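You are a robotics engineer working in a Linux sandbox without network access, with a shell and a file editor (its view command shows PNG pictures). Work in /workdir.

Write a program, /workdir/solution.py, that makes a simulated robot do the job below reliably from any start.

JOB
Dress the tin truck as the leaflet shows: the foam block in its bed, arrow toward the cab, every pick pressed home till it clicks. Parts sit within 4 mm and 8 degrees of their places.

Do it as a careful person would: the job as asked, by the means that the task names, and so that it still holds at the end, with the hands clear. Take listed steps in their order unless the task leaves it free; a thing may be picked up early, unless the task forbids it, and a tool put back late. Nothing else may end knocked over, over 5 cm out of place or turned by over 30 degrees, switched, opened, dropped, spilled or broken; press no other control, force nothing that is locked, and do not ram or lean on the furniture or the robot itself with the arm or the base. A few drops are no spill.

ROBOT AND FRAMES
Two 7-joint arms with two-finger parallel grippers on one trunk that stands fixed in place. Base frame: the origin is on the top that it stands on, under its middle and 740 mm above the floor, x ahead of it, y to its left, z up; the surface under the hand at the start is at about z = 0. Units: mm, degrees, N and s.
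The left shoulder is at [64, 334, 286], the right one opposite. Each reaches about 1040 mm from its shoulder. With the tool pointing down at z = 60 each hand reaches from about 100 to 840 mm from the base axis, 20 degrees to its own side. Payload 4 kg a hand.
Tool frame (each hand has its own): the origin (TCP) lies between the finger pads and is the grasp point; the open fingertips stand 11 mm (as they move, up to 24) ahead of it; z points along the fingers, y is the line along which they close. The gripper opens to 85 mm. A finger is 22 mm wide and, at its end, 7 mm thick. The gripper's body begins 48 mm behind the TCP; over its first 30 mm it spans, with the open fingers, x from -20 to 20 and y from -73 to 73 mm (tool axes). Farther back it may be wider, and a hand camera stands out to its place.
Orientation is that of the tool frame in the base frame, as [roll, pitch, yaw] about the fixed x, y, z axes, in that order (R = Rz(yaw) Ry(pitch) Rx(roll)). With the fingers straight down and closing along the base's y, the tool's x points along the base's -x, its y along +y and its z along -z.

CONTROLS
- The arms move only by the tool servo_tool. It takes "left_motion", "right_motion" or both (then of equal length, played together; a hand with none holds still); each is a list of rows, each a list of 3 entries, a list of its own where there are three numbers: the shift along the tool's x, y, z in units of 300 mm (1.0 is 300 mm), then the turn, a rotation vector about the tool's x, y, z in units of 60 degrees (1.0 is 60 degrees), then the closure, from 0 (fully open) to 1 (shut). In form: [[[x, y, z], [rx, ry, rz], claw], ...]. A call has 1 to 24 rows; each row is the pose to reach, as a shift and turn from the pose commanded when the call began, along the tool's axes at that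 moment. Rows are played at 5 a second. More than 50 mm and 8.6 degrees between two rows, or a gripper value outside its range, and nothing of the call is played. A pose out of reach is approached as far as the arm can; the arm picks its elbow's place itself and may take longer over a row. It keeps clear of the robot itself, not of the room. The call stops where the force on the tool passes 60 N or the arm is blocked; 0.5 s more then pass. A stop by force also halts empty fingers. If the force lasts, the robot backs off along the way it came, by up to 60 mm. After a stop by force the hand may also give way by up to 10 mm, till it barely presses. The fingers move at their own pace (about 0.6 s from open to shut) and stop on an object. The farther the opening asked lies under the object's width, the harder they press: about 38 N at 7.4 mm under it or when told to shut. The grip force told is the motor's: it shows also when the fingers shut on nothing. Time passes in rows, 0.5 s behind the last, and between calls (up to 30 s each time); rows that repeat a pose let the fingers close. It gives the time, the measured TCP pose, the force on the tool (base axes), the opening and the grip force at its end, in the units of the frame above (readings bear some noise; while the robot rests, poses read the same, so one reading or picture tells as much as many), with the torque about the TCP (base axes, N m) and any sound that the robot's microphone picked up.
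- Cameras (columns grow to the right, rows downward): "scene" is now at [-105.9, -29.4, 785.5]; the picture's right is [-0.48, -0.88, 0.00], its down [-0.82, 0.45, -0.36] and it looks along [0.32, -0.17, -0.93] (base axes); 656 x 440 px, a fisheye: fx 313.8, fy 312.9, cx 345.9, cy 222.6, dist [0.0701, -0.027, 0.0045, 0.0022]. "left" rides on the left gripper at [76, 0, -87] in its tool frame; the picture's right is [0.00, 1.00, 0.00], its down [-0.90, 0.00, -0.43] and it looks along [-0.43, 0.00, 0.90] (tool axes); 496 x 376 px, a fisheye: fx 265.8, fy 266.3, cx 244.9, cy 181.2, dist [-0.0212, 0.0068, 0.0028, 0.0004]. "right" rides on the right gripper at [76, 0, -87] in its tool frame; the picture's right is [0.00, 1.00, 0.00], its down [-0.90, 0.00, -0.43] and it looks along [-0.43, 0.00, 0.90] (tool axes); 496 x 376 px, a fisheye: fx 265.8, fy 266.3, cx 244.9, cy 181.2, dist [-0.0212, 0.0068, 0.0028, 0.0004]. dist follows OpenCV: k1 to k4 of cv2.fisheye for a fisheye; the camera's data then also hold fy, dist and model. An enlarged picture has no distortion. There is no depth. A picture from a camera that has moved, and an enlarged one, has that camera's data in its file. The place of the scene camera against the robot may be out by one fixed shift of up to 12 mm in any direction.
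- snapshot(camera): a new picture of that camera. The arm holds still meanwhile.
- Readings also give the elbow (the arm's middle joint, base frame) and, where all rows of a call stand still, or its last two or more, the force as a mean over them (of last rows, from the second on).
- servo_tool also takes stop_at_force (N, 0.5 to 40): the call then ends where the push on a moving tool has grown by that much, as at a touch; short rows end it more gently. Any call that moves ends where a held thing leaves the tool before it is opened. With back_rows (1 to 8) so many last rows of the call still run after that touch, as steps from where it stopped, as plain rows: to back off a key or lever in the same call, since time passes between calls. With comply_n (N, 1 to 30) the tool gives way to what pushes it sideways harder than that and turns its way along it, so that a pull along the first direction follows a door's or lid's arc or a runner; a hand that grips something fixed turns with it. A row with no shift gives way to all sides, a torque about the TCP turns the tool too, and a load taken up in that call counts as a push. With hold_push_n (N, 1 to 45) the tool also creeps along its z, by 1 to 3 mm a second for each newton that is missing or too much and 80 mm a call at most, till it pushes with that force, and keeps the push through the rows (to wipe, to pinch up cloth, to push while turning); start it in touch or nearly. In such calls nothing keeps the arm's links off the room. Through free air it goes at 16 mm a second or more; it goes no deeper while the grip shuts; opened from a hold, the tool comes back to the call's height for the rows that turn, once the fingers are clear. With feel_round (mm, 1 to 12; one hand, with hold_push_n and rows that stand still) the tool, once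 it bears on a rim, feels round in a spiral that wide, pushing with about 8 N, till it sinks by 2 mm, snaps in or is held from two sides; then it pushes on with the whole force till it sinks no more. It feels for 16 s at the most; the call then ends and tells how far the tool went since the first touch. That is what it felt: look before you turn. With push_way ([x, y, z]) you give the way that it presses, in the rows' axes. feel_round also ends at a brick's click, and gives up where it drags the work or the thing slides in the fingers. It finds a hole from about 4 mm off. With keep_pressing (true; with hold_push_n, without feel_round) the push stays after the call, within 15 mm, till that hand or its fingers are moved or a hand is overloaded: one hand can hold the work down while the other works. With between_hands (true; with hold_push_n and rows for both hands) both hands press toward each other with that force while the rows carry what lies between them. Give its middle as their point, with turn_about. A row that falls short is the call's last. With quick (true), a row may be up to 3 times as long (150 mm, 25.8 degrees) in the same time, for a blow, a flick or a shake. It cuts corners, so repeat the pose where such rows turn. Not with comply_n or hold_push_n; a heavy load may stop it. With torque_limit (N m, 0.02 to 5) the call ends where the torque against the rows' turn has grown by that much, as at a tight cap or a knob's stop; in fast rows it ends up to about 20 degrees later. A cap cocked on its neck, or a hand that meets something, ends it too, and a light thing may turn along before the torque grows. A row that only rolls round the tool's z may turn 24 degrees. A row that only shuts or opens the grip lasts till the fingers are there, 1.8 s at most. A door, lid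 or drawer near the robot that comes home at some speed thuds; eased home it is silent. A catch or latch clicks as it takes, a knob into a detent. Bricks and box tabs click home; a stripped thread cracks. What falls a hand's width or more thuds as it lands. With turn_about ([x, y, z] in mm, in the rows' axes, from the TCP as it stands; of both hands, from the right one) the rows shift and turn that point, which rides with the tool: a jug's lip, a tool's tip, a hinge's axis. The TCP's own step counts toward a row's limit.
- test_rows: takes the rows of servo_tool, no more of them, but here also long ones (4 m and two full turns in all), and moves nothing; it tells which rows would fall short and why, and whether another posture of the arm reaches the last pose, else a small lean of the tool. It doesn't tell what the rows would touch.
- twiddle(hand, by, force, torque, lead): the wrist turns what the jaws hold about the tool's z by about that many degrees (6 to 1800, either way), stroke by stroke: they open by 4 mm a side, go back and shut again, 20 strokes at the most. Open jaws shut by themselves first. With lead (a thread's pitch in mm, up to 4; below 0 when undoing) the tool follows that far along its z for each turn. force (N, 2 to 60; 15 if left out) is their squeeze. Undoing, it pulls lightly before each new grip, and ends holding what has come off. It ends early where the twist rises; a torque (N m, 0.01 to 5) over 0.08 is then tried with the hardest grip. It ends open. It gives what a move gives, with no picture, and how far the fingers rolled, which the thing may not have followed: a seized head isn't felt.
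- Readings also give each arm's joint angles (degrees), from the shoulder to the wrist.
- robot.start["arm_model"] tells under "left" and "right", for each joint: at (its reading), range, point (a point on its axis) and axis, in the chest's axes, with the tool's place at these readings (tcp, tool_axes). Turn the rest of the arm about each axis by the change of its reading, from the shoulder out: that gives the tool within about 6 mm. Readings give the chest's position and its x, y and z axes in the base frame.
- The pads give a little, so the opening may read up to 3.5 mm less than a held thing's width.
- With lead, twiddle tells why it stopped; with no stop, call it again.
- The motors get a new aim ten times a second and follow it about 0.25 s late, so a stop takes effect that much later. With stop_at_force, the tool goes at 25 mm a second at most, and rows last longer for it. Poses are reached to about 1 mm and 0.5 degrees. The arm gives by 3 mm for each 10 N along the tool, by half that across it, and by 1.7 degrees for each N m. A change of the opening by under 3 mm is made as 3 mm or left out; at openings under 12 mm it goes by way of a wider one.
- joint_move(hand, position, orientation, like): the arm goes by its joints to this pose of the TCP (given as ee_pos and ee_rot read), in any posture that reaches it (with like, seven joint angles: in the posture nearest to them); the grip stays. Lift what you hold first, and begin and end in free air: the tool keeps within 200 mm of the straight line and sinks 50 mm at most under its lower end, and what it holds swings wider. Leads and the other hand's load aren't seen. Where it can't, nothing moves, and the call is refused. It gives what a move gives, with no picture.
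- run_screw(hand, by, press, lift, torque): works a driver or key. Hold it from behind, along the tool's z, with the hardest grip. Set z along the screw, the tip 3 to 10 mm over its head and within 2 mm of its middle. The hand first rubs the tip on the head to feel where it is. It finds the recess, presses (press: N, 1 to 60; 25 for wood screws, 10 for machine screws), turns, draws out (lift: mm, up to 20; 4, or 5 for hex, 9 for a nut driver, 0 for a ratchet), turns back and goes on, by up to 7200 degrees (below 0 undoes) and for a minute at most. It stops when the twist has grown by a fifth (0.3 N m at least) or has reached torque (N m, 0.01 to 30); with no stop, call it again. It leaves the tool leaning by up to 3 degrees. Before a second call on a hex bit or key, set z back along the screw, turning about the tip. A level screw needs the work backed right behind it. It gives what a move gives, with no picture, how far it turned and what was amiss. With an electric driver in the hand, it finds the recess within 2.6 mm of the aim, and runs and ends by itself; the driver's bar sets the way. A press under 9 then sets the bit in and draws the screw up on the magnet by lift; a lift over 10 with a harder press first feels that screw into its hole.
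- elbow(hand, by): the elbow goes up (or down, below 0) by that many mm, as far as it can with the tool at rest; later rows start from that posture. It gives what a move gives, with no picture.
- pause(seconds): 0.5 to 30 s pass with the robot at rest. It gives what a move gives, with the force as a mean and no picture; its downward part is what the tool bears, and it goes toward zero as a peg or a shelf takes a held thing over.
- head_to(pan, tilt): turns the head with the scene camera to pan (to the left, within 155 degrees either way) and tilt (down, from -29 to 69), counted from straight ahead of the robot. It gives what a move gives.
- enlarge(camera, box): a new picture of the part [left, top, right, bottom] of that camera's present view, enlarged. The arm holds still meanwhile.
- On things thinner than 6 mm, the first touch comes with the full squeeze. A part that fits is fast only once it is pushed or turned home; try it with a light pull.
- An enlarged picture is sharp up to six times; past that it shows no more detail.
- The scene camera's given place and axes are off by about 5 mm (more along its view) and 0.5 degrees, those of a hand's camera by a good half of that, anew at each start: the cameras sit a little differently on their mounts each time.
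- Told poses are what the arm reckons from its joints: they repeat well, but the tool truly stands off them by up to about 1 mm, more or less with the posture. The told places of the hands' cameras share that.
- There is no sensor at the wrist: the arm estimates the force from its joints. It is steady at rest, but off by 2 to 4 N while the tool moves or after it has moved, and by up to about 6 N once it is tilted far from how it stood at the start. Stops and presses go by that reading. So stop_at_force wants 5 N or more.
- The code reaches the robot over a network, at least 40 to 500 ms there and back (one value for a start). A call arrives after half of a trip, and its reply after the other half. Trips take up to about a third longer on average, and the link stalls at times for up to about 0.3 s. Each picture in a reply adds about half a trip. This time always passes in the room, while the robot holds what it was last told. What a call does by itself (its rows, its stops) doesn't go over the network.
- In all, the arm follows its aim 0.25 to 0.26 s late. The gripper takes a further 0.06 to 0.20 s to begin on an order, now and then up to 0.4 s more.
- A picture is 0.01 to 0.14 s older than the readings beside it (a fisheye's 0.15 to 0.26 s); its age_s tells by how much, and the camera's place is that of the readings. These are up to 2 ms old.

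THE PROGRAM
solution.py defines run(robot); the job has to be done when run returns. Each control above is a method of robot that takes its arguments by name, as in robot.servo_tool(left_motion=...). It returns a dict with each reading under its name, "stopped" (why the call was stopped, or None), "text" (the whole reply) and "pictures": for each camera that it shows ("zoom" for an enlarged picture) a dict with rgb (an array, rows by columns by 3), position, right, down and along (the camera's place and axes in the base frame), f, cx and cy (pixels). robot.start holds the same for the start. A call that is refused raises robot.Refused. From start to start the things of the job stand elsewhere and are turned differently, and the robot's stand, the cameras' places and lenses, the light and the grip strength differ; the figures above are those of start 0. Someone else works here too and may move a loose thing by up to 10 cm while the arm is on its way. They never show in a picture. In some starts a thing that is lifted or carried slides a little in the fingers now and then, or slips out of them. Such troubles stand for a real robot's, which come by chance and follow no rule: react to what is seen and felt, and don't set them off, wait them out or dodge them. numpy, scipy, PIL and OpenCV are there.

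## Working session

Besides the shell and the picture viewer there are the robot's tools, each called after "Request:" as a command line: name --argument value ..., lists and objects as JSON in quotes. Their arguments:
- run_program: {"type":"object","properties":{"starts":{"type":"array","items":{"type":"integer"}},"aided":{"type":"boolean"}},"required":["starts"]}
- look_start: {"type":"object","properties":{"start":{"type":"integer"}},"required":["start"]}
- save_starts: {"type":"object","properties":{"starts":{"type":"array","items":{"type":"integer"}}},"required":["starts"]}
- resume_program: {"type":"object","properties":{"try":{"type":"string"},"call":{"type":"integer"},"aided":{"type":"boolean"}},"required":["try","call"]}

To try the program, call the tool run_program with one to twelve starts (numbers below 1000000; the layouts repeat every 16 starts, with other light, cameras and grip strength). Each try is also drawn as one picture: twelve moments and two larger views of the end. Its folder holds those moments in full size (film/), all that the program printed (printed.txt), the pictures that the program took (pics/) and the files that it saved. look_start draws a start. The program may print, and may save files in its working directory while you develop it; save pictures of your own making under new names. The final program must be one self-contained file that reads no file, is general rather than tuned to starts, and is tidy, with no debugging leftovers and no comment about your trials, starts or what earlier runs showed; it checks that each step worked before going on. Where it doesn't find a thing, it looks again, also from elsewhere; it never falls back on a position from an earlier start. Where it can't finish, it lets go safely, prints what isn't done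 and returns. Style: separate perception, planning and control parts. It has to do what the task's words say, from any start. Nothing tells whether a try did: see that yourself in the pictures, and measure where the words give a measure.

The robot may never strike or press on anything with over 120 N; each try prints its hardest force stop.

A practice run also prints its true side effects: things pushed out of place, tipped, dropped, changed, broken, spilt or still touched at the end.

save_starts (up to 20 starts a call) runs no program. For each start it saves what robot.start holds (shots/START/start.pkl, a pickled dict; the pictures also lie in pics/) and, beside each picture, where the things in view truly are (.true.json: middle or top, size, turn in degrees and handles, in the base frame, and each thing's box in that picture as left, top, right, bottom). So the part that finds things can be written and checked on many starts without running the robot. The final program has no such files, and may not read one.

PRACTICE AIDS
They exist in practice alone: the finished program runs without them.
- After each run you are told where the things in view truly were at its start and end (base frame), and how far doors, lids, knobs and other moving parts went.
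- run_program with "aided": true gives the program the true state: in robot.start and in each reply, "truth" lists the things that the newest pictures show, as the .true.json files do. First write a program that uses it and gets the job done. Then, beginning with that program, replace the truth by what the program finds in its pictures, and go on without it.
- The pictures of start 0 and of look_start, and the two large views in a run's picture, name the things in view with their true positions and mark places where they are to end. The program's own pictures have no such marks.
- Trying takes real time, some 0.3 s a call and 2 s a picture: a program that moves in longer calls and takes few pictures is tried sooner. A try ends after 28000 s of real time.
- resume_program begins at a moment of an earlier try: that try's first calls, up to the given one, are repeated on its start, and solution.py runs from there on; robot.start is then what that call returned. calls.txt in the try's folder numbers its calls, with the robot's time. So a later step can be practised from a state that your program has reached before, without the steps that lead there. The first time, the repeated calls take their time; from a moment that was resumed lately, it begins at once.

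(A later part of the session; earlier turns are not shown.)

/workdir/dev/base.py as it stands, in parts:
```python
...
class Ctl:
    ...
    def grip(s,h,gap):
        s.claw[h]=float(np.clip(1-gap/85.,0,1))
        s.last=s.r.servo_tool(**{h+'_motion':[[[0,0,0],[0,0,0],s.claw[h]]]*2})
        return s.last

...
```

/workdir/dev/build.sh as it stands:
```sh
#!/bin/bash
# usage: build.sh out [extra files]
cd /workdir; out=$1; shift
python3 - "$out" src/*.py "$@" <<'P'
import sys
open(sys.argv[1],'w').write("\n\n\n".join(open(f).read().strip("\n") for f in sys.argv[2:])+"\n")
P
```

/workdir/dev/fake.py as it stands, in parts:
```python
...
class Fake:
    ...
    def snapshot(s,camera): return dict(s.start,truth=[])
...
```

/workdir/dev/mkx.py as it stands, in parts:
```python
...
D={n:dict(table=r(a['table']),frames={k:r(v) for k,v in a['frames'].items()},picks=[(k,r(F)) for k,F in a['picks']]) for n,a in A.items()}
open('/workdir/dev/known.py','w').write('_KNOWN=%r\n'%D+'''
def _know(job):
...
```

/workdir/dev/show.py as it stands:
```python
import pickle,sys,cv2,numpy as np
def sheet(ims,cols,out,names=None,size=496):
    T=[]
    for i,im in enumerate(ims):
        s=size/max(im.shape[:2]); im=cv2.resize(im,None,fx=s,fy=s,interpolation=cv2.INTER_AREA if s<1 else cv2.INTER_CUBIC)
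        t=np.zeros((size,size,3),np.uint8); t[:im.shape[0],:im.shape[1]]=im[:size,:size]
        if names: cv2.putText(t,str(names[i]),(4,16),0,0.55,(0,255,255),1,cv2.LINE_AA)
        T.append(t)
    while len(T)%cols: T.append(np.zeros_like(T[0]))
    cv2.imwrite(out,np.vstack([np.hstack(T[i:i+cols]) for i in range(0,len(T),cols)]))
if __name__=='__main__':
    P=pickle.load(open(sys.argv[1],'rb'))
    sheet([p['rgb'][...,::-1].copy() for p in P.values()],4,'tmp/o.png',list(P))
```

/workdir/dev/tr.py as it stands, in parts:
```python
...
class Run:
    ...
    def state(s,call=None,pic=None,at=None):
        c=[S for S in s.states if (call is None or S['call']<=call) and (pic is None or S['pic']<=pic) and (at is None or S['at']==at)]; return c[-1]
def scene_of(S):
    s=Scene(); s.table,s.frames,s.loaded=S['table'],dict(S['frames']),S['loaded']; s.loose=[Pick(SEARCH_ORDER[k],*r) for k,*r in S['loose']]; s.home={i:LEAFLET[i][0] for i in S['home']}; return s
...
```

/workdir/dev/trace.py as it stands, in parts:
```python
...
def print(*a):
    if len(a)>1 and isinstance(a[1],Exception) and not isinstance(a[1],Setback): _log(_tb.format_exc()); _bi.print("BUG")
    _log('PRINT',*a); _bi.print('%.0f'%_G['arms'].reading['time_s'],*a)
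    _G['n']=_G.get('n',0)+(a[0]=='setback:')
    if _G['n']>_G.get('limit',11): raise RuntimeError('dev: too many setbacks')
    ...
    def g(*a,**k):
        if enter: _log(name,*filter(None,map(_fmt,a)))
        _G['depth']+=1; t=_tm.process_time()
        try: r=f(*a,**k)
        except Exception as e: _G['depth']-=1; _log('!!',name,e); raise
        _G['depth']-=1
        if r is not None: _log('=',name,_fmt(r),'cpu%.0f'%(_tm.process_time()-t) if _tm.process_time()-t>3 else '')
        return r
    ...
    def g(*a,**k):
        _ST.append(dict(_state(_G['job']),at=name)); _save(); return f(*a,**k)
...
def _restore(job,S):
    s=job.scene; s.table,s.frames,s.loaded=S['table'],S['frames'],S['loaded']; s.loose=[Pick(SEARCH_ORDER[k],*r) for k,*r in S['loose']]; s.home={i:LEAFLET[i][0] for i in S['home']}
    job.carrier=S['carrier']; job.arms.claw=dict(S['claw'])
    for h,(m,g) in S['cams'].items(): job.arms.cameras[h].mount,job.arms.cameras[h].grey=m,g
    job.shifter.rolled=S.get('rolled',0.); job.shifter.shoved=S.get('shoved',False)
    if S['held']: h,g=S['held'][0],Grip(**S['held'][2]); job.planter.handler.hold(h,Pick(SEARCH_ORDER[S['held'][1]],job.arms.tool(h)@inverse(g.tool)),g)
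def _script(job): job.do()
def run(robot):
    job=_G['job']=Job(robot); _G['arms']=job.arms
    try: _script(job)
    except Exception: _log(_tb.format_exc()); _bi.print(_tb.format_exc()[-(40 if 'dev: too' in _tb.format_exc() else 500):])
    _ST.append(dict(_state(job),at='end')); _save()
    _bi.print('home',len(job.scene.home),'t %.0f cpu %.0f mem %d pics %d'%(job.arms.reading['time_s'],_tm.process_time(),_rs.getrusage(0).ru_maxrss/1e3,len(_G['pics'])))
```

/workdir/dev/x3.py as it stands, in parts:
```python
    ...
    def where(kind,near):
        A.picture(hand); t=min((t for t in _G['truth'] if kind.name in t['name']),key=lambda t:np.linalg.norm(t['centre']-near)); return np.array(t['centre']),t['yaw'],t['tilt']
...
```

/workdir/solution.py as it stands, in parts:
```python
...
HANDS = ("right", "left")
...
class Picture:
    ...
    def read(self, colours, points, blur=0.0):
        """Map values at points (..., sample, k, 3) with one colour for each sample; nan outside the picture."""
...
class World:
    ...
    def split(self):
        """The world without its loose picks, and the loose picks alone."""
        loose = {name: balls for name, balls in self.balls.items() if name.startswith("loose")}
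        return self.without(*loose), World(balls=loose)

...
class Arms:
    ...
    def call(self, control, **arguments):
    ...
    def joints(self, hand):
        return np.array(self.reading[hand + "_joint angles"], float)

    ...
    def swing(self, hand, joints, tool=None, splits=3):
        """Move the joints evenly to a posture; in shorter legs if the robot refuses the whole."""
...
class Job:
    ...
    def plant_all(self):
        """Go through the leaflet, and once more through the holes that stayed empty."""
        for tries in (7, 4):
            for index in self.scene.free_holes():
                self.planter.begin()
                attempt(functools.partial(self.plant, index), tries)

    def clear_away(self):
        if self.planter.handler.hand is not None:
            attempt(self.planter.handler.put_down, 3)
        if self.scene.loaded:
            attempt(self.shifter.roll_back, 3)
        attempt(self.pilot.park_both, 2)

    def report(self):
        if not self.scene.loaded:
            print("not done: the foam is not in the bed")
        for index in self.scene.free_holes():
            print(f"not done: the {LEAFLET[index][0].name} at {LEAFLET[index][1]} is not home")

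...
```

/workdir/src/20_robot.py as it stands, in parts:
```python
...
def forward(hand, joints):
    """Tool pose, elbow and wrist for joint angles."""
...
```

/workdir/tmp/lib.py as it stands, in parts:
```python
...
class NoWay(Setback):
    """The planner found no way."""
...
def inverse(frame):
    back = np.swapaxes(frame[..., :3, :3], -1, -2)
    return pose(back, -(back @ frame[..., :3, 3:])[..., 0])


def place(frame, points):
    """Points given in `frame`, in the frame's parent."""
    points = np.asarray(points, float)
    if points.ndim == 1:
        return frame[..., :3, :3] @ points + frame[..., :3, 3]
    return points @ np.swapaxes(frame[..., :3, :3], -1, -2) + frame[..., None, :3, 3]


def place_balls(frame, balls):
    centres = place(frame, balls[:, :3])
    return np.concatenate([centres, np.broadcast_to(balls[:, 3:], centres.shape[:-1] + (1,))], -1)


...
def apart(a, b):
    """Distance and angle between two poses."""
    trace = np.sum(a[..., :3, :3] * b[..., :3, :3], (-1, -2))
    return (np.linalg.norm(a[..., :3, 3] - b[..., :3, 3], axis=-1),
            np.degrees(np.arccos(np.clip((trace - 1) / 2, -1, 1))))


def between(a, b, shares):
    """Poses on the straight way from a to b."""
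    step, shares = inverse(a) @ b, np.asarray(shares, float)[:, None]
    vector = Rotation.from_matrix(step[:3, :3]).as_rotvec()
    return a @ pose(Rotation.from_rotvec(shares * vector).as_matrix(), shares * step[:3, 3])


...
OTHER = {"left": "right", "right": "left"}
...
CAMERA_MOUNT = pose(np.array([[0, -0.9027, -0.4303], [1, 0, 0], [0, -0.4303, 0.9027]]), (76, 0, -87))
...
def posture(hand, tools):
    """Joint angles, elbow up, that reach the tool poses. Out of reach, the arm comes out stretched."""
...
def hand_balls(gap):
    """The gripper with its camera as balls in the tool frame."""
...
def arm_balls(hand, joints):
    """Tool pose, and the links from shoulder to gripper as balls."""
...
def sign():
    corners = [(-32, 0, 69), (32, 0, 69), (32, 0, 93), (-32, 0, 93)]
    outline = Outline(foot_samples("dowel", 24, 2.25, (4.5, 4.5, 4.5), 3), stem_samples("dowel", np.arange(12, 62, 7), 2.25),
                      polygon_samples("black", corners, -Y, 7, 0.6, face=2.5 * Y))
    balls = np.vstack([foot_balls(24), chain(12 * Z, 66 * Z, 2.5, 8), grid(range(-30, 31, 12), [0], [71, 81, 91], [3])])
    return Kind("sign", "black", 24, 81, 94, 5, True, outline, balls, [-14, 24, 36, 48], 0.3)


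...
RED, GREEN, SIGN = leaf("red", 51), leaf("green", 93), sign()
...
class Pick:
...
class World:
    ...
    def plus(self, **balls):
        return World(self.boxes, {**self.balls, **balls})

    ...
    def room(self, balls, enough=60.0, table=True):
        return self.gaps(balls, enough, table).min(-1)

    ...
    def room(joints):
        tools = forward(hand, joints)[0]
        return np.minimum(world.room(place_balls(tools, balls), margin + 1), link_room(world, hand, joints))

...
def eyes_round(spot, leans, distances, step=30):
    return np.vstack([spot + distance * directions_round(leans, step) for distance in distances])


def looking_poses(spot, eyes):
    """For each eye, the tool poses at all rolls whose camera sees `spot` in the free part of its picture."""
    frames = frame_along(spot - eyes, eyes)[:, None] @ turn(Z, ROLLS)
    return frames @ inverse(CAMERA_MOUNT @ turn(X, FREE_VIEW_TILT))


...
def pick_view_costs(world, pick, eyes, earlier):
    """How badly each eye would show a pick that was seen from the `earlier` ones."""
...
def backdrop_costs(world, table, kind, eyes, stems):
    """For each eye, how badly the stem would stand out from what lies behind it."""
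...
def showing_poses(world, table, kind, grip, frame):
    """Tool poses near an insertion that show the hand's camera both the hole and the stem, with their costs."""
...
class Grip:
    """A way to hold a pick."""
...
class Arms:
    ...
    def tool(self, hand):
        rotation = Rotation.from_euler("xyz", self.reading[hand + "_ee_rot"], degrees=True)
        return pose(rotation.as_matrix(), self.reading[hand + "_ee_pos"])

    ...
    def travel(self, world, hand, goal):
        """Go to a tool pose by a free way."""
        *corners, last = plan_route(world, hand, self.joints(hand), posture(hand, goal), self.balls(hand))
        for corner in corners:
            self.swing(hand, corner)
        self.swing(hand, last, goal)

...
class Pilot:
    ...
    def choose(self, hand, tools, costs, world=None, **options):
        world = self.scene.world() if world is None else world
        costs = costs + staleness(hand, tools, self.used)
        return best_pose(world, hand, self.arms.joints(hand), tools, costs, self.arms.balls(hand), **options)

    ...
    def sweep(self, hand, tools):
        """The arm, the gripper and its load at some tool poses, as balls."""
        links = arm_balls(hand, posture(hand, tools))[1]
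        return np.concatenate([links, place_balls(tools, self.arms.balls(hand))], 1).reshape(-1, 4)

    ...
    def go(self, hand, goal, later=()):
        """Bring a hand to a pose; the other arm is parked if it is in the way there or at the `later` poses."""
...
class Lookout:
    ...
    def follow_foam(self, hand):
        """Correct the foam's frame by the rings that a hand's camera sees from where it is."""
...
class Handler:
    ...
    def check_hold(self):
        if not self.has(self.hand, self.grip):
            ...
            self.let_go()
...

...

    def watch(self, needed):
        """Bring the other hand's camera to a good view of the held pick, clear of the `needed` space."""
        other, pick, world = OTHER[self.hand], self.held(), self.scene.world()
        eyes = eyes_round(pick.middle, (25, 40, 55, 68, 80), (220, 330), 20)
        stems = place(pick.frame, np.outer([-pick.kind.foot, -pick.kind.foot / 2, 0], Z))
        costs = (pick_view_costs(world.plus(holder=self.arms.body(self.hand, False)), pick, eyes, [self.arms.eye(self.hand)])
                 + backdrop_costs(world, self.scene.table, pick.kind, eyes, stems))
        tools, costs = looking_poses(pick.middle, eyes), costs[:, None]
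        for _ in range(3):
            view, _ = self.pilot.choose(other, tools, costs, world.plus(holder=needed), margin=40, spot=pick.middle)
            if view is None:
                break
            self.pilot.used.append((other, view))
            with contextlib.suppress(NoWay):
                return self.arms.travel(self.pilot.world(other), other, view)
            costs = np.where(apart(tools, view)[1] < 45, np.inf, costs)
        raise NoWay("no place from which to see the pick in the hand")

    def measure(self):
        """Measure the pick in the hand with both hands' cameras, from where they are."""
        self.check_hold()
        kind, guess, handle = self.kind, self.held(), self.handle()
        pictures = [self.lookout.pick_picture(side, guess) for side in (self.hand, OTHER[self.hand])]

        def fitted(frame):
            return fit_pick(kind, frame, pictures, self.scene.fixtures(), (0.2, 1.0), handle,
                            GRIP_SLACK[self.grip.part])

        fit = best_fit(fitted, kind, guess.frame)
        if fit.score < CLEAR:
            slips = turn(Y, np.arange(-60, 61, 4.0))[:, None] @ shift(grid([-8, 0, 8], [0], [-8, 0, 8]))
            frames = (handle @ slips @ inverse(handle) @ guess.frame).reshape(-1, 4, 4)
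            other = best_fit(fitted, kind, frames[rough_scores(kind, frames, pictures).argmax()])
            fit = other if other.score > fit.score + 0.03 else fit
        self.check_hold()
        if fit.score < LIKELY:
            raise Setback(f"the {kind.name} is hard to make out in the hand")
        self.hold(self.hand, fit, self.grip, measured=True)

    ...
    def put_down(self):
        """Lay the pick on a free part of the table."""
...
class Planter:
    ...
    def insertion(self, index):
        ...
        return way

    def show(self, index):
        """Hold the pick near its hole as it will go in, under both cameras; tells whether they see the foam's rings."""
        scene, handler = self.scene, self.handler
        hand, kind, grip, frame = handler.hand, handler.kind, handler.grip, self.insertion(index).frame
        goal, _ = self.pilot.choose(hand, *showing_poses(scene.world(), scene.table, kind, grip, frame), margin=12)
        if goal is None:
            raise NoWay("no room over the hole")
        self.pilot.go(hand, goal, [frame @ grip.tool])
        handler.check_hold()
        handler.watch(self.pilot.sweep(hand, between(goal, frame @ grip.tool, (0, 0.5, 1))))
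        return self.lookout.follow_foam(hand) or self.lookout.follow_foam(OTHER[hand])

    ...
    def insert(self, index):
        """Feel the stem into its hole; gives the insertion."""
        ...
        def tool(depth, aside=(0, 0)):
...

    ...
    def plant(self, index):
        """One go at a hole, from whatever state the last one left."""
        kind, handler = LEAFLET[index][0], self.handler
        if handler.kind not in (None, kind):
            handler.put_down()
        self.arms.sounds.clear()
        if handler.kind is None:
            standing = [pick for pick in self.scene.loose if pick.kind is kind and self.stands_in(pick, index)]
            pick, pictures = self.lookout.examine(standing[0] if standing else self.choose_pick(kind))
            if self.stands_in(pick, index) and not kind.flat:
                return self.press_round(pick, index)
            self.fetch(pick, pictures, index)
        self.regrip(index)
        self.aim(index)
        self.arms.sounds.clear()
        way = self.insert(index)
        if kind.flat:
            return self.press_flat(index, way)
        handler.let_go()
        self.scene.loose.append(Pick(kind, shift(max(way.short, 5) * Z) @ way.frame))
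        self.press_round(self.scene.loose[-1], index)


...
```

```bash
cd /workdir && cat > tmp/e.py <<'E'
import sys; sys.path.insert(0,'/workdir/dev'); from ed import *
cut('74','''    def watch(self, needed):''','''    def measure(self):''','''    def best_view(self, tool, needed, shunned=()):
        """The other hand's best pose to see the pick held at a tool pose, clear of the `needed` space; and its cost."""
        pick, world = Pick(self.kind, tool @ inverse(self.grip.tool)), self.scene.world()
        eyes = eyes_round(pick.middle, (25, 40, 55, 68, 80), (220, 330), 20)
        stems = place(pick.frame, np.outer([-pick.kind.foot, -pick.kind.foot / 2, 0], Z))
        holder = np.vstack([arm_balls(self.hand, posture(self.hand, tool))[1],
                            place_balls(tool, hand_balls(self.grip.width))])
        tools = looking_poses(pick.middle, eyes)
        costs = (pick_view_costs(world.plus(holder=holder), pick, eyes, [place(tool, CAMERA_MOUNT[:3, 3])])
                 + backdrop_costs(world, self.scene.table, pick.kind, eyes, stems))[:, None]
        for view in shunned:
            costs = np.where(apart(tools, view)[1] < 45, np.inf, costs)
        return self.pilot.choose(OTHER[self.hand], tools, costs, world.plus(holder=needed), margin=40, spot=pick.middle)

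    def watch(self, needed):
        """Bring the other hand's camera to a good view of the held pick."""
        other, shunned = OTHER[self.hand], []
        for _ in range(4):
            view, _ = self.best_view(self.arms.tool(self.hand), needed, shunned)
            if view is None:
                break
            self.pilot.used.append((other, view))
            with contextlib.suppress(NoWay):
                return self.arms.travel(self.pilot.world(other), other, view)
            shunned.append(view)
        raise NoWay("no place from which to see the pick in the hand")

''')
cut('76','''    def show(self, index):''','''        return self.lookout.follow_foam(hand) or''','''    def plan_showing(self, frame):
        """Where to hold the pick near its insertion so that both cameras see it, and the space needed from there."""
        scene, handler, plans = self.scene, self.handler, []
        tools, costs = showing_poses(scene.world(), scene.table, handler.kind, handler.grip, frame)
        for _ in range(8):
            goal, cost = self.pilot.choose(handler.hand, tools, costs, margin=12)
            if goal is None or len(plans) == 3:
                break
            needed = self.pilot.sweep(handler.hand, between(goal, frame @ handler.grip.tool, (0, 0.5, 1)))
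            view, view_cost = handler.best_view(goal, needed)
            if view is not None:
                plans.append((cost + view_cost, goal, needed))
            costs = np.where(apart(tools, goal)[0] < 70, np.inf, costs)
        if not plans:
            raise NoWay("no room over the hole")
        return min(plans, key=lambda plan: plan[0])[1:]

    def show(self, index):
        """Hold the pick near its hole as it will go in, under both cameras; tells whether they see the foam's rings."""
        handler, hand, frame = self.handler, self.handler.hand, self.insertion(index).frame
        goal, needed = self.plan_showing(frame)
        self.pilot.go(hand, goal, [frame @ handler.grip.tool])
        handler.check_hold()
        handler.watch(needed)
''')
sub('76','''        if handler.kind not in (None, kind):
            handler.put_down()
''','''        if handler.kind is kind:
            handler.check_hold()
        elif handler.kind is not None:
            handler.put_down()
''')
E
python tmp/e.py; cat dev/mkx.py; sed -n 1,30p dev/x5.py | cut -c1-200
```

```text
# writes dev/known.py: exact scenes for experiments
import pickle,sys,numpy as np
A=pickle.load(open('/workdir/tmp/exact.pkl','rb'))
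r=lambda F:np.round(F,4).tolist()
D={n:dict(table=r(a['table']),frames={k:r(v) for k,v in a['frames'].items()},picks=[(k,r(F)) for k,F in a['picks']]) for n,a in A.items()}
open('/workdir/dev/known.py','w').write('_KNOWN=%r\n'%D+'''
def _know(job):
    T=job.arms.reading['truth']
    def bad(D): return sum(min(np.linalg.norm(np.array(F)[:2,3]-t['centre'][:2]) for F in D['frames'].values()) for t in T if 'rack' in t['name'] or 'foam' in t['name'] or 'tin truck' in t['name'])
    n=min(_KNOWN,key=lambda n:bad(_KNOWN[n])); D=_KNOWN[n]; s=job.scene; _log('layout',n)
    s.table=np.array(D['table']); s.frames={k:np.array(v) for k,v in D['frames'].items()}; s.loose=[Pick(SEARCH_ORDER[k],np.array(F),0.7) for k,F in D['picks']]
    return n
''')
def _script(job):
    _know(job); A,S,Pi,Lo,Ld,H=job.arms,job.scene,job.pilot,job.lookout,job.loader,job.planter.handler
    for kind in (GREEN,RED):
        best=[]
        for p in [p for p in S.loose if p.kind is kind]:
            w=S.lacking(p).world(); base=kind.top-65
            for hand in HANDS:
                for roll in (0,180):
                    yaw=np.degrees(np.arctan2(p.frame[1,2],p.frame[0,2]))+roll
                    T=[upright(*place(p.frame,h*Z)[:2],yaw,fingertip(10)+1.5)@turn(X,180) for h in base+np.array([-16,-12,-8,-4,0,6,20,35,55,66,72])]
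                    if reachable(w,hand,np.array(T))[0].all(): best.append((w.room(place_balls(np.array(T),hand_balls(60)),60,False).min(),hand,T,p))
        r,hand,T,p=max(best,key=lambda b:b[0]); A.set_gap(hand,56); S.loose.remove(p); Pi.go(hand,shift(50*Z)@T[0]); out=[]
        for t in T:
            A.slide(hand,t,row_mm=10,stop_at_force=10); out.append(A.set_gap(hand,0)); A.set_gap(hand,56)
        A.picture(hand); print(kind.name,r,out,[ (t['size'],t['centre']) for t in _G['truth'] if kind.name in t['name']]); A.slide(hand,shift(80*Z)@t)
```

```bash
cd /workdir && cat > tmp/a.py <<'E'
from tr import *
import base64
R=Run(56); S=R.state(call=593); S2=R.state(call=607)
M=[(m[8],m[0],m[1],m[4],m[5]) for m in R.moves if 593<m[8]<605]
S2=dict(S2); S2['frames']=S['frames']
open('dev/x6.py','w').write('import base64 as _b\n_M,_S=_pk.loads(_b.b64decode(%r))\n'%base64.b64encode(pickle.dumps((M,S2)))+'''
def _script(job):
    A=job.arms
    for n,c,h,rows,j in _M:
        if c=='servo_tool': r=A.call(c,**{h+'_motion':rows})
        elif n in (602,603):
            j0=A.joints(h); A.swing(h,j)
        else: A.swing(h,j)
        r=A.call('snapshot',camera='scene'); _bi.print(n,[t['centre'] for t in r['truth'] if 'tin truck' in t['name']])
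    _restore(job,_S); job.plant_all(); job.clear_away(); job.report()
''')
E
export OMP_NUM_THREADS=1; PYTHONPATH=$PYTHONPATH:dev python tmp/a.py;  dev/build.sh solution.py dev/trace.py dev/x6.py
```

```text
(no output)
```

Request:
resume_program --try "023_start56" --call 593 --aided true

```text
start 56: the program crashed; ended at 1225 s after 0 calls; force stops 0; side effects: dt tall is still touched; picture: runs/024_start56/film.png
truly, at the start (base frame, mm): bare tin truck middle [245.0, -143.0, 124.0], turned 90.0 degrees; floral foam block middle [440.0, -533.0, 56.0], turned 73.0 degrees; orange blossom pick middle [493.0, -333.0, 23.0], turned 95.0 degrees; orange blossom pick middle [251.0, 144.0, 23.0], turned 9.0 degrees; purple blossom pick middle [421.0, -356.0, 23.0], turned 25.0 degrees; purple blossom pick middle [504.0, -142.0, 23.0], turned -61.0 degrees; yellow blossom pick middle [507.0, -239.0, 23.0], turned -154.0 degrees; short red leaf pick middle [206.0, -398.0, 6.0], turned 58.0 degrees; short red leaf pick middle [375.0, -60.0, 32.0], turned -146.0 degrees; tall green leaf pick middle [162.0, -733.0, 6.0], turned -147.0 degrees; tall green leaf pick middle [320.0, -705.0, 6.0], turned 83.0 degrees; pink pumpkin pick middle [103.0, -534.0, 27.0], turned -136.0 degrees; cream pumpkin pick middle [410.0, -138.0, 49.0], turned 90.0 degrees; black sign pick middle [211.0, -541.0, 69.0], turned 82.0 degrees; long pick rack middle [410.0, -100.0, 17.0], turned 90.0 degrees; truck leaflet middle [-55.0, -633.0, 133.0], turned 91.0 degrees
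truly, at the end (base frame, mm): bare tin truck middle [245.0, -91.0, 124.0], turned 90.0 degrees; floral foam block middle [246.0, -219.0, 102.0], turned 90.0 degrees; orange blossom pick middle [291.0, -189.0, 138.0], turned -11.0 degrees; orange blossom pick middle [201.0, -241.0, 138.0], turned 120.0 degrees; purple blossom pick middle [291.0, -241.0, 138.0], turned -179.0 degrees; purple blossom pick middle [201.0, -189.0, 138.0], turned -142.0 degrees; yellow blossom pick middle [246.0, -287.0, 138.0], turned -60.0 degrees; short red leaf pick middle [289.0, -285.0, 175.0], turned -90.0 degrees; short red leaf pick middle [203.0, -285.0, 175.0], turned -91.0 degrees; tall green leaf pick middle [303.0, -181.0, 314.0], turned 153.0 degrees; tall green leaf pick middle [291.0, -150.0, 196.0], turned -90.0 degrees; pink pumpkin pick middle [246.0, -169.0, 176.0], turned -43.0 degrees; cream pumpkin pick middle [246.0, -233.0, 173.0], turned 55.0 degrees; black sign pick middle [211.0, -541.0, 69.0], turned 82.0 degrees; bare truck rear wheels middle [245.0, -233.0, 40.0], turned to 74.3 degrees (shut 0.0, open 360.0); long pick rack middle [443.0, -96.0, 17.0], turned 99.0 degrees
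truly, parts that move: bare truck front wheels turns from 0 (shut) to 360 (open) degrees: -0 at the start, -1.5 to 77.4 on the way, 74.3 at the end; bare truck rear wheels turns from 0 (shut) to 360 (open) degrees: -0 at the start, -1.7 to 77.8 on the way, 74.3 at the end
Traceback (most recent call last):
  File "solution.py", line 3035, in run
    job=_G['job']=Job(robot); _G['arms']=job.arms
                  ~~~^^^^^^^
  File "solution.py", line 2862, in __init__
    self.arms, self.scene = Arms(robot), Scene()
                            ~~~~^^^^^^^
  File "solution.py", line 1837, in __init__
    self.lenses = {hand: Picture(robot.start["pictures"][hand], self.cameras[hand], None) for hand in HANDS}
                                 ~~~~~~~~~~~~~~~~~~~~~~~^^^^^^
KeyError: 'right'
```

```bash
cd /workdir && python - <<'E'
s=open('dev/trace.py').read()
s=s.replace("""def run(robot):
""","""def run(robot):
    if not all(h in robot.start['pictures'] for h in HANDS): robot.start=dict(robot.start,pictures={h:robot.snapshot(camera=h)['pictures'][h] for h in HANDS})
""")
open('dev/trace.py','w').write(s)
E
dev/build.sh solution.py dev/trace.py dev/x6.py; cat > tmp/mv.py <<'E'
from tr import *
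# when did large things move, by the truth beside the pictures
for n in sys.argv[1:]:
    R=Run(int(n.split(':')[0]),n.split(':')[1] if ':' in n else None); last={}
    for i,m in enumerate(R.meta):
        for t in m['truth']:
            if t['call']==m['call'] and any(k in t['name'] for k in ('rack','tin truck','leaflet')):
                a=last.get(t['name'])
                if a and (np.linalg.norm(np.subtract(a[0]['centre'],t['centre']))>3.5 or abs(a[0]['yaw']-t['yaw'])>2): print(n,t['name'],'calls',a[0]['call'],t['call'],a[0]['centre'][:2],a[0]['yaw'],'->',t['centre'][:2],t['yaw'])
                last[t['name']]=(t,i)
E
export OMP_NUM_THREADS=1; PYTHONPATH=$PYTHONPATH:dev python tmp/mv.py 56:023 58 62
```

```text
56:023 long pick rack calls 330 372 [410.0, -100.0] 90.0 -> [443.0, -96.0] 99.0
56:023 bare tin truck calls 408 417 [245.0, -139.0] 90.0 -> [245.0, -91.0] 90.0
56:023 bare tin truck calls 593 605 [245.0, -91.0] 90.0 -> [245.0, -159.0] 90.0
56:023 bare tin truck calls 608 632 [245.0, -159.0] 90.0 -> [264.0, -164.0] 88.0
58 long pick rack calls 498 506 [510.0, -100.0] 90.0 -> [536.0, -99.0] 90.0
58 bare tin truck calls 592 615 [345.0, -142.0] 90.0 -> [345.0, -148.0] 90.0
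62 long pick rack calls 426 435 [510.0, -100.0] 90.0 -> [541.0, -101.0] 90.0
62 bare tin truck calls 488 497 [345.0, -143.0] 90.0 -> [345.0, -65.0] 90.0
62 square pick rack calls 600 625 [335.0, -550.0] 90.0 -> [327.0, -525.0] 88.0
```

Request:
resume_program --try "023_start56" --call 593 --aided true

```text
start 56: the program ran to its end; ended at 1417 s after 98 calls; force stops 0; side effects: none; picture: runs/025_start56/film.png
truly, at the start (base frame, mm): bare tin truck middle [245.0, -143.0, 124.0], turned 90.0 degrees; floral foam block middle [440.0, -533.0, 56.0], turned 73.0 degrees; orange blossom pick middle [493.0, -333.0, 23.0], turned 95.0 degrees; orange blossom pick middle [251.0, 144.0, 23.0], turned 9.0 degrees; purple blossom pick middle [421.0, -356.0, 23.0], turned 25.0 degrees; purple blossom pick middle [504.0, -142.0, 23.0], turned -61.0 degrees; yellow blossom pick middle [507.0, -239.0, 23.0], turned -154.0 degrees; short red leaf pick middle [206.0, -398.0, 6.0], turned 58.0 degrees; short red leaf pick middle [375.0, -60.0, 32.0], turned -146.0 degrees; tall green leaf pick middle [162.0, -733.0, 6.0], turned -147.0 degrees; tall green leaf pick middle [320.0, -705.0, 6.0], turned 83.0 degrees; pink pumpkin pick middle [103.0, -534.0, 27.0], turned -136.0 degrees; cream pumpkin pick middle [410.0, -138.0, 49.0], turned 90.0 degrees; black sign pick middle [211.0, -541.0, 69.0], turned 82.0 degrees; long pick rack middle [410.0, -100.0, 17.0], turned 90.0 degrees; truck leaflet middle [-55.0, -633.0, 133.0], turned 91.0 degrees
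truly, at the end (base frame, mm): bare tin truck middle [245.0, -197.0, 124.0], turned 90.0 degrees; floral foam block middle [246.0, -325.0, 102.0], turned 90.0 degrees; orange blossom pick middle [291.0, -295.0, 138.0], turned -11.0 degrees; orange blossom pick middle [201.0, -347.0, 138.0], turned 120.0 degrees; purple blossom pick middle [291.0, -347.0, 138.0], turned -179.0 degrees; purple blossom pick middle [201.0, -295.0, 138.0], turned -142.0 degrees; yellow blossom pick middle [246.0, -393.0, 138.0], turned -60.0 degrees; short red leaf pick middle [289.0, -391.0, 175.0], turned -90.0 degrees; short red leaf pick middle [203.0, -391.0, 175.0], turned -91.0 degrees; tall green leaf pick middle [202.0, -256.0, 196.0], turned -90.0 degrees; tall green leaf pick middle [292.0, -256.0, 196.0], turned -90.0 degrees; pink pumpkin pick middle [247.0, -275.0, 176.0], turned -43.0 degrees; cream pumpkin pick middle [246.0, -339.0, 173.0], turned 55.0 degrees; black sign pick middle [234.0, -308.0, 193.0], turned -90.0 degrees; square pick rack middle [230.0, -550.0, 17.0], turned 86.0 degrees
truly, parts that move: bare truck rear wheels turns from 0 (shut) to 360 (open) degrees: 74.3 at the start, -25.8 to 74.3 on the way, -25.1 at the end; bare truck front wheels turns from 0 (shut) to 360 (open) degrees: 74.3 at the start, -78.1 to 74.3 on the way, -78.1 at the end
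594 [[245.0, -91.0, 124.0]]
595 [[245.0, -91.0, 124.0]]
596 [[245.0, -91.0, 124.0]]
597 [[245.0, -91.0, 124.0]]
598 [[245.0, -91.0, 124.0]]
599 [[245.0, -91.0, 124.0]]
600 [[245.0, -91.0, 124.0]]
601 [[245.0, -91.0, 124.0]]
602 [[245.0, -91.0, 124.0]]
603 [[245.0, -157.0, 124.0]]
604 [[245.0, -157.0, 124.0]]
home 12 t 1417 cpu 7 mem 248 pics 14
```

```bash
cd /workdir && cat > tmp/a.py <<'E'
from tr import *
R=Run(56,'023')
S=R.state(call=593); sc=scene_of(S); W=sc.world()
S2=R.state(call=608,at='insert'); g=Grip(**S2['held'][2])
for m in R.moves:
    if m[8] in (603,):
        h=m[1]; d=m[5]-m[2]; print(forward(h,m[2])[0][:3,3],m[3][:3,3])
        for name,J in (('lin',np.linspace(m[2],m[5],13)),('unsync',m[2]+np.sign(d)*np.minimum(np.abs(d),np.linspace(0,118,13)[:,None]))):
            T,links=arm_balls(h,J)
            for t in T:
                F=t@inverse(g.tool); print(name,t[:3,3],place(F,GREEN.tip),'%.0f %.0f'%(W.room(place_balls(F,GREEN.balls)),W.room(place_balls(t,hand_balls(8)))))
res=[(m[6]-0.9-np.abs(m[5]-m[2]).max()/20,m[8],np.abs(m[5]-m[2]).max(),np.abs(m[5]-m[2]).argmax()) for m in R.moves if m[0]=='joint_move']
res=np.array(res); 
for k in range(7):
    r=res[res[:,3]==k]
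    if len(r): print(k,len(r),np.percentile(r[:,0],[0,10,50,90,100]))
E
export OMP_NUM_THREADS=1; PYTHONPATH=$PYTHONPATH:dev python tmp/a.py; cat src/20_robot.py
```

```text
[193.7 -79.3 336.8] [191.2 -78.3 338.3]
lin [193.7 -79.3 336.8] [  65.4 -143.3  231. ] 60 60
lin [184.9 -77.7 330.7] [  60.  -127.4  213.5] 60 60
lin [177.7 -76.3 325.7] [  59.  -112.5  197.7] 60 60
lin [172.2 -75.3 321.9] [ 62.  -99.2 183.8] 60 60
lin [168.1 -74.9 319.3] [ 68.5 -88.1 172. ] 54 60
lin [165.2 -75.1 318.2] [ 78.  -79.5 162.7] 50 60
lin [163.3 -76.3 318.6] [ 89.9 -73.9 156.1] 52 60
lin [162.3 -78.4 320.5] [103.6 -71.3 152.3] 51 60
lin [161.7 -81.5 324.1] [118.3 -71.9 151.5] 44 60
lin [161.5 -85.6 329.4] [133.4 -75.6 153.6] 36 60
lin [161.3 -90.7 336.4] [148.2 -82.3 158.8] 25 60
lin [160.9 -96.7 345.2] [162.3 -91.6 167. ] 14 60
lin [ 160.1 -103.5  355.7] [ 175.1 -103.3  178.1] 3 60
unsync [193.7 -79.3 336.8] [  65.4 -143.3  231. ] 60 60
unsync [232.6 -71.7 367.8] [ 137.4 -120.8  225.3] 39 60
unsync [243.7 -93.7 381.3] [ 179.9 -126.6  218.2] 4 60
unsync [212.3 -94.  364.5] [ 171.2 -100.3  191.1] 2 60
unsync [187.1 -96.6 356.4] [176.7 -85.9 178.8] -3 60
unsync [ 160.1 -103.5  355.7] [165.2 -89.8 178.1] 11 60
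unsync [ 160.1 -103.5  355.7] [167.5 -90.8 178.1] 9 60
unsync [ 160.1 -103.5  355.7] [169.6 -92.2 178.1] 7 60
unsync [ 160.1 -103.5  355.7] [171.5 -94.  178.1] 6 60
unsync [ 160.1 -103.5  355.7] [173.  -96.1 178.1] 5 60
unsync [ 160.1 -103.5  355.7] [174.1 -98.4 178.1] 4 60
unsync [ 160.1 -103.5  355.7] [ 174.8 -100.8  178.1] 3 60
unsync [ 160.1 -103.5  355.7] [ 175.1 -103.3  178.1] 3 60
0 55 [-0.8 -0.5 -0.3  0.5  5.2]
1 25 [-0.5 -0.3 -0.1  0.6  0.8]
3 34 [-0.5 -0.5 -0.1  0.6  4.5]
4 39 [-0.2 -0.1  0.   0.6 30. ]
5 23 [-0.2 -0.2 -0.1  0.5  1.6]
6 79 [-0.2 -0.1  0.   0.6  2.3]
# =============================================================================
# Model of the robot
# =============================================================================

HANDS = ("right", "left")
OTHER = {"left": "right", "right": "left"}
SHOULDER = {"left": np.array([60.0, 330.0, 286.0]), "right": np.array([60.0, -330.0, 286.0])}
JOINT_SIGN = {"left": np.array([-1, 1, 1, 1, 1, 1, 1.0]), "right": np.array([1, 1, -1, 1, -1, 1, -1.0])}
JOINT_LOW = np.array([-150, -126, -175, 14, -170, 12, -170.0])   # the arm is never stretched, the wrist never flipped
JOINT_HIGH = np.array([150, 126, 175, 145, 170, 117, 170.0])
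UPPER_ARM, FOREARM, HAND_LENGTH = 420.8, 314.3, 309.5
FLANGE = turn(Z, 180.0)
FULL_GAP, FINGER_HALF_WIDTH = 85.0, 10.5
CAMERA_MOUNT = pose(np.array([[0, -0.9027, -0.4303], [1, 0, 0], [0, -0.4303, 0.9027]]), (76, 0, -87))
FINGER_ROW = 225                                                 # the fingers hide the picture below this row
FREE_VIEW_TILT = 14.0                                            # to the middle of the part above it
HAND_BULK = np.array([(0, 0, -20, 45), (0, 0, -85, 70), (70, 0, -125, 50), (0, 0, -170, 45.0)])
DETOUR_SPREAD = np.array([20, 20, 10, 25, 20, 20, 15.0])
PARKING = {"left": np.array([8, 10, 0, 75, 0, 90, 0.0]), "right": np.array([-55, 25, 0, 60, 0, 95, 0.0])}
WALL_Y = 430.0                                                   # a wall runs close behind the left shoulder
ELBOW_BULK = 75.0
HEAD_MAST = np.vstack([chain((0, 0, 30), (10, 0, 130), 58, 3), chain((-15, 0, 170), (-160, 0, 760), 42, 12),
                       [(-125, 0, 800, 85)]])


def forward(hand, joints):
    """Tool pose, elbow and wrist for joint angles."""
    q = np.moveaxis(np.asarray(joints, float) * JOINT_SIGN[hand], -1, 0)
    elbow = shift(SHOULDER[hand]) @ turn(Z, q[0]) @ turn(Y, q[1]) @ turn(Z, q[2]) @ shift(Z * UPPER_ARM)
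    wrist = elbow @ turn(Y, q[3]) @ shift(Z * FOREARM)
    tool = wrist @ turn(Z, q[4]) @ turn(Y, q[5]) @ turn(Z, q[6]) @ shift(Z * HAND_LENGTH) @ FLANGE
    return tool, elbow[..., :3, 3], wrist[..., :3, 3]


def posture(hand, tools):
    """Joint angles, elbow up, that reach the tool poses. Out of reach, the arm comes out stretched."""
    reach = tools[..., :3, 3] - HAND_LENGTH * tools[..., :3, 2] - SHOULDER[hand]
    length = np.linalg.norm(reach, axis=-1)
    bend = np.arccos(np.clip((length ** 2 - UPPER_ARM ** 2 - FOREARM ** 2) / (2 * UPPER_ARM * FOREARM), -1, 1))
    lean = np.arccos(reach[..., 2] / length) - np.arctan2(FOREARM * np.sin(bend), UPPER_ARM + FOREARM * np.cos(bend))
    heading = np.arctan2(reach[..., 1], reach[..., 0])
    wrist = inverse(turn(Z, np.degrees(heading)) @ turn(Y, np.degrees(lean + bend))) @ tools @ FLANGE
    angles = [heading, lean, np.zeros_like(lean), bend, np.arctan2(wrist[..., 1, 2], wrist[..., 0, 2]),
              np.arccos(np.clip(wrist[..., 2, 2], -1, 1)), np.arctan2(wrist[..., 2, 1], -wrist[..., 2, 0])]
    return np.degrees(np.stack(angles, -1)) * JOINT_SIGN[hand]


def joint_room(joints):
    return np.minimum(joints - JOINT_LOW, JOINT_HIGH - joints).min(-1)


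def fingertip(gap):
    """How far the fingertips stand ahead of the TCP."""
    return -33.2 + np.sqrt(57.2 ** 2 - (gap / 2 - 5.2) ** 2)


@functools.lru_cache(maxsize=None)
def hand_balls(gap):
    """The gripper with its camera as balls in the tool frame."""
    half, tip = gap / 2, fingertip(gap)
    crank = (0, 55 + 7 * min(1, gap / 45), -63 - 25 * gap / FULL_GAP)
    finger = np.vstack([
        grid([-FINGER_HALF_WIDTH, FINGER_HALF_WIDTH], [half + 0.5, half + 6.5], [tip - 0.5], [0.5]),
        grid([-7.5, 0, 7.5], [half + 3.5], tip - np.array([3.5, 11, 20, 31]), [3.6]),
        grid([-2.5, 2.5], [half + 6.7], tip - np.array([12, 22, 33]), [6.6]),
        grid([-7, 7], [half + 8], [tip - 45], [8]),
        *(chain((x, half + 24, tip - 50), np.add(crank, (x, 0, 0)), 8.5, 4) for x in (-6, 6)),
        *(chain((x, half + 7, tip - 58), (x, 14, -76), 8, 3) for x in (-12, 12))])
    body = np.vstack([grid([0], [-10, 10], [-62], [16]), grid([0], [-25, 0, 25], [-84], [19]),
                      grid([-20, 20], [-17, 17], [-116], [16]), chain((0, 0, -135), (0, 0, -200), 40, 3),
                      grid([-45], [-9, 9], [-96, -112], [15]), [(80, 0, -101, 20), (52, 0, -118, 10)],
                      grid([62], [-28, 0, 28], [-156], [22])])
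    return np.vstack([finger, finger * (1, -1, 1, 1), body])


def arm_balls(hand, joints):
    """Tool pose, and the links from shoulder to gripper as balls."""
    tool, elbow, wrist = forward(hand, joints)
    shoulder = np.broadcast_to(SHOULDER[hand], elbow.shape)
    links = np.concatenate([chain(shoulder, elbow, 54, 7)[..., 1:, :], chain(elbow, wrist, 50, 6)[..., 1:, :],
                            chain(wrist, wrist + 80 * tool[..., :3, 2], 45, 3)[..., 1:, :]], -2)
    return tool, links


def column_balls(hand):
    return chain(SHOULDER[hand] * (1, 1, 0) + 20 * Z, SHOULDER[hand], 56, 7)


@functools.lru_cache(maxsize=None)
def parked_upper_arm(hand):
    return chain(SHOULDER[hand], forward(hand, PARKING[hand])[1], 60, 8)
```

```bash
cd /workdir && python - <<'E'
s=open('dev/x6.py').read()
s=s[:s.index('def _script')]+'''
def _script(job):
    A=job.arms
    for n,c,h,rows,j in _M[:-1]:
        if c=='servo_tool': r=A.call(c,**{h+'_motion':rows})
        else: A.swing(h,j)
        _bi.print(n,A.reading['time_s'],A.joints(h))
    _bi.print(A.reading['text'])
'''
open('dev/x7.py','w').write(s)
E
dev/build.sh solution.py dev/trace.py dev/x7.py
```

```text
(no output)
```

Request:
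resume_program --try "023_start56" --call 593 --aided true

```text
start 56: the program ran to its end; ended at 1254 s after 12 calls; force stops 0; side effects: dt tall is still touched; picture: runs/026_start56/film.png
truly, at the start (base frame, mm): bare tin truck middle [245.0, -143.0, 124.0], turned 90.0 degrees; floral foam block middle [440.0, -533.0, 56.0], turned 73.0 degrees; orange blossom pick middle [493.0, -333.0, 23.0], turned 95.0 degrees; orange blossom pick middle [251.0, 144.0, 23.0], turned 9.0 degrees; purple blossom pick middle [421.0, -356.0, 23.0], turned 25.0 degrees; purple blossom pick middle [504.0, -142.0, 23.0], turned -61.0 degrees; yellow blossom pick middle [507.0, -239.0, 23.0], turned -154.0 degrees; short red leaf pick middle [206.0, -398.0, 6.0], turned 58.0 degrees; short red leaf pick middle [375.0, -60.0, 32.0], turned -146.0 degrees; tall green leaf pick middle [162.0, -733.0, 6.0], turned -147.0 degrees; tall green leaf pick middle [320.0, -705.0, 6.0], turned 83.0 degrees; pink pumpkin pick middle [103.0, -534.0, 27.0], turned -136.0 degrees; cream pumpkin pick middle [410.0, -138.0, 49.0], turned 90.0 degrees; black sign pick middle [211.0, -541.0, 69.0], turned 82.0 degrees; long pick rack middle [410.0, -100.0, 17.0], turned 90.0 degrees; truck leaflet middle [-55.0, -633.0, 133.0], turned 91.0 degrees
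truly, at the end (base frame, mm): bare tin truck middle [245.0, -153.0, 124.0], turned 90.0 degrees; floral foam block middle [246.0, -281.0, 102.0], turned 90.0 degrees; orange blossom pick middle [291.0, -252.0, 138.0], turned -11.0 degrees; orange blossom pick middle [201.0, -303.0, 138.0], turned 120.0 degrees; purple blossom pick middle [291.0, -304.0, 138.0], turned -179.0 degrees; purple blossom pick middle [201.0, -251.0, 138.0], turned -142.0 degrees; yellow blossom pick middle [246.0, -349.0, 138.0], turned -60.0 degrees; short red leaf pick middle [289.0, -348.0, 175.0], turned -90.0 degrees; short red leaf pick middle [203.0, -347.0, 175.0], turned -91.0 degrees; tall green leaf pick middle [167.0, -102.0, 268.0], turned -90.0 degrees; tall green leaf pick middle [291.0, -213.0, 196.0], turned -90.0 degrees; pink pumpkin pick middle [246.0, -231.0, 176.0], turned -43.0 degrees; cream pumpkin pick middle [246.0, -295.0, 173.0], turned 55.0 degrees; black sign pick middle [211.0, -541.0, 69.0], turned 82.0 degrees; bare truck front wheels middle [245.0, -21.0, 40.0], turned to -15.6 degrees (shut 0.0, open 360.0); bare truck rear wheels middle [245.0, -296.0, 40.0], turned to -15.7 degrees (shut 0.0, open 360.0)
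truly, parts that move: bare truck rear wheels turns from 0 (shut) to 360 (open) degrees: 74.3 at the start, -15.7 to 74.3 on the way, -15.7 at the end; bare truck front wheels turns from 0 (shut) to 360 (open) degrees: 74.3 at the start, -15.6 to 74.3 on the way, -15.6 at the end
594 1229.1 [ 17.   25.8  -4.2  80.5 -58.   89.8 -76.1]
595 1233.0 [  16.    31.3    2.2   98.4  -69.9   89.9 -138.1]
596 1234.2 [  19.7   31.6    0.6  100.4  -72.5   85.1 -137.2]
597 1236.2 [  21.9   32.3   -0.5  101.2  -74.6   82.3 -136.6]
598 1237.4 [  22.2   31.8   -0.1  101.   -73.9   81.8 -137.4]
599 1239.0 [   8.6  -16.4   -1.5  118.9  -14.    68.1 -123.3]
600 1240.8 [   7.4  -19.1    1.2  109.7  -13.5   80.3 -122.5]
601 1244.3 [ -53.3   24.9    3.7   60.3   -1.5   94.9 -120.8]
602 1247.1 [  30.9   23.5  -13.5   93.2  -42.7   83.1 -105. ]
603 1254.2 [73.7 18.2 -4.9 75.5  1.8 86.1 11.3]
time_s: 1254.2
left_ee_pos: [159.9, -103.6, 355.7]
left_ee_rot: [-179.7, -0.1, -89.8]
left_wrist_force: [-0.2, -1.1, 1.3]
left_wrist_torque: [0.12, -0.04, -0.21]
left_finger_gap: 7.6
left_grasp_force: 30.9
left_joint angles: [73.7, 18.2, -4.9, 75.5, 1.8, 86.1, 11.3]
left_elbow: [102.1, 205.9, 686.0]
right_ee_pos: [340.0, -733.4, 384.8]
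right_ee_rot: [-179.8, -0.1, -177.4]
right_wrist_force: [-1.8, -0.3, -0.1]
right_wrist_torque: [0.2, -0.16, 0.08]
right_finger_gap: 17.9
right_grasp_force: 0.0
right_joint angles: [-53.2, 24.8, 3.8, 60.3, -1.4, 94.8, -120.9]
right_elbow: [162.0, -475.0, 668.1]
chest position: [-0.0, 0.0, 285.8]
chest axes: [[1.0, 0.0, 0.0], [0.0, 1.0, 0.0], [0.0, 0.0, 1.0]]
head pan, tilt: [-41.9, 48.7]
home 0 t 1254 cpu 0 mem 103 pics 0
```

View /workdir/runs/026_start56/film.png

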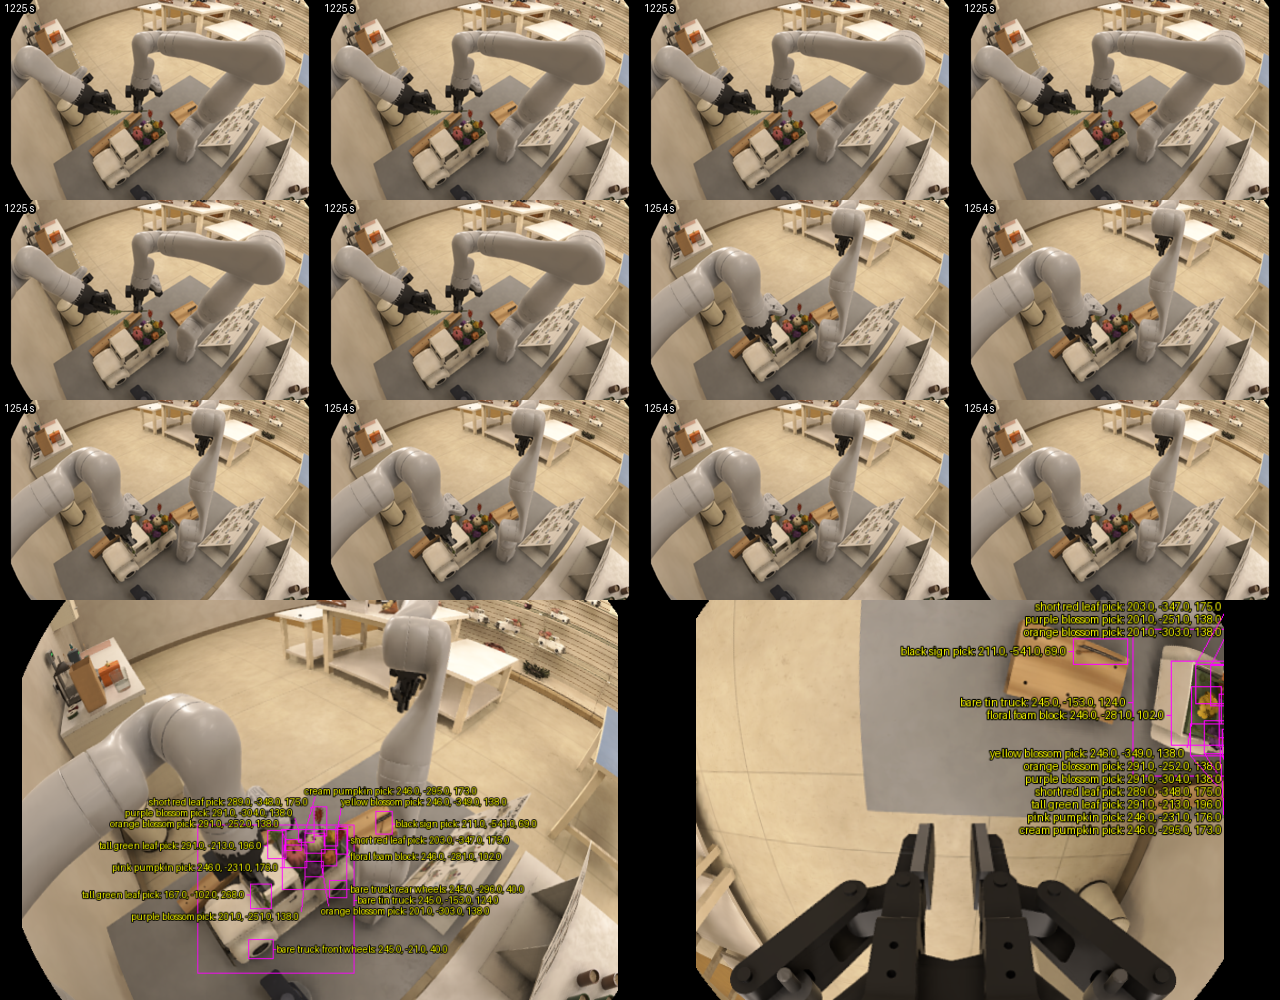

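```bash
cd /workdir && ls runs/026_start56/film
```

```text
00_1225s.png
01_1225s.png
02_1225s.png
03_1225s.png
04_1225s.png
05_1225s.png
06_1254s.png
07_1254s.png
08_1254s.png
09_1254s.png
10_1254s.png
11_1254s.png
```

```bash
cd /workdir && python - <<'E'
s=open('dev/x6.py').read()
s=s[:s.index('def _script')]+'''
def _script(job):
    A=job.arms
    for n,c,h,rows,j in _M[:-2]:
        if c=='servo_tool': r=A.call(c,**{h+'_motion':rows})
        else: A.swing(h,j)
    for j in np.linspace(A.joints('left'),_M[-2][4],9)[1:]:
        A.swing('left',j); r=A.call('snapshot',camera='scene'); _bi.print(A.joints('left'),A.tool('left')[:3,3],[t['centre'] for t in r['truth'] if 'tin truck' in t['name'] or 'green' in t['name']])
'''
open('dev/x7.py','w').write(s)
E
dev/build.sh solution.py dev/trace.py dev/x7.py
```

```text
(no output)
```

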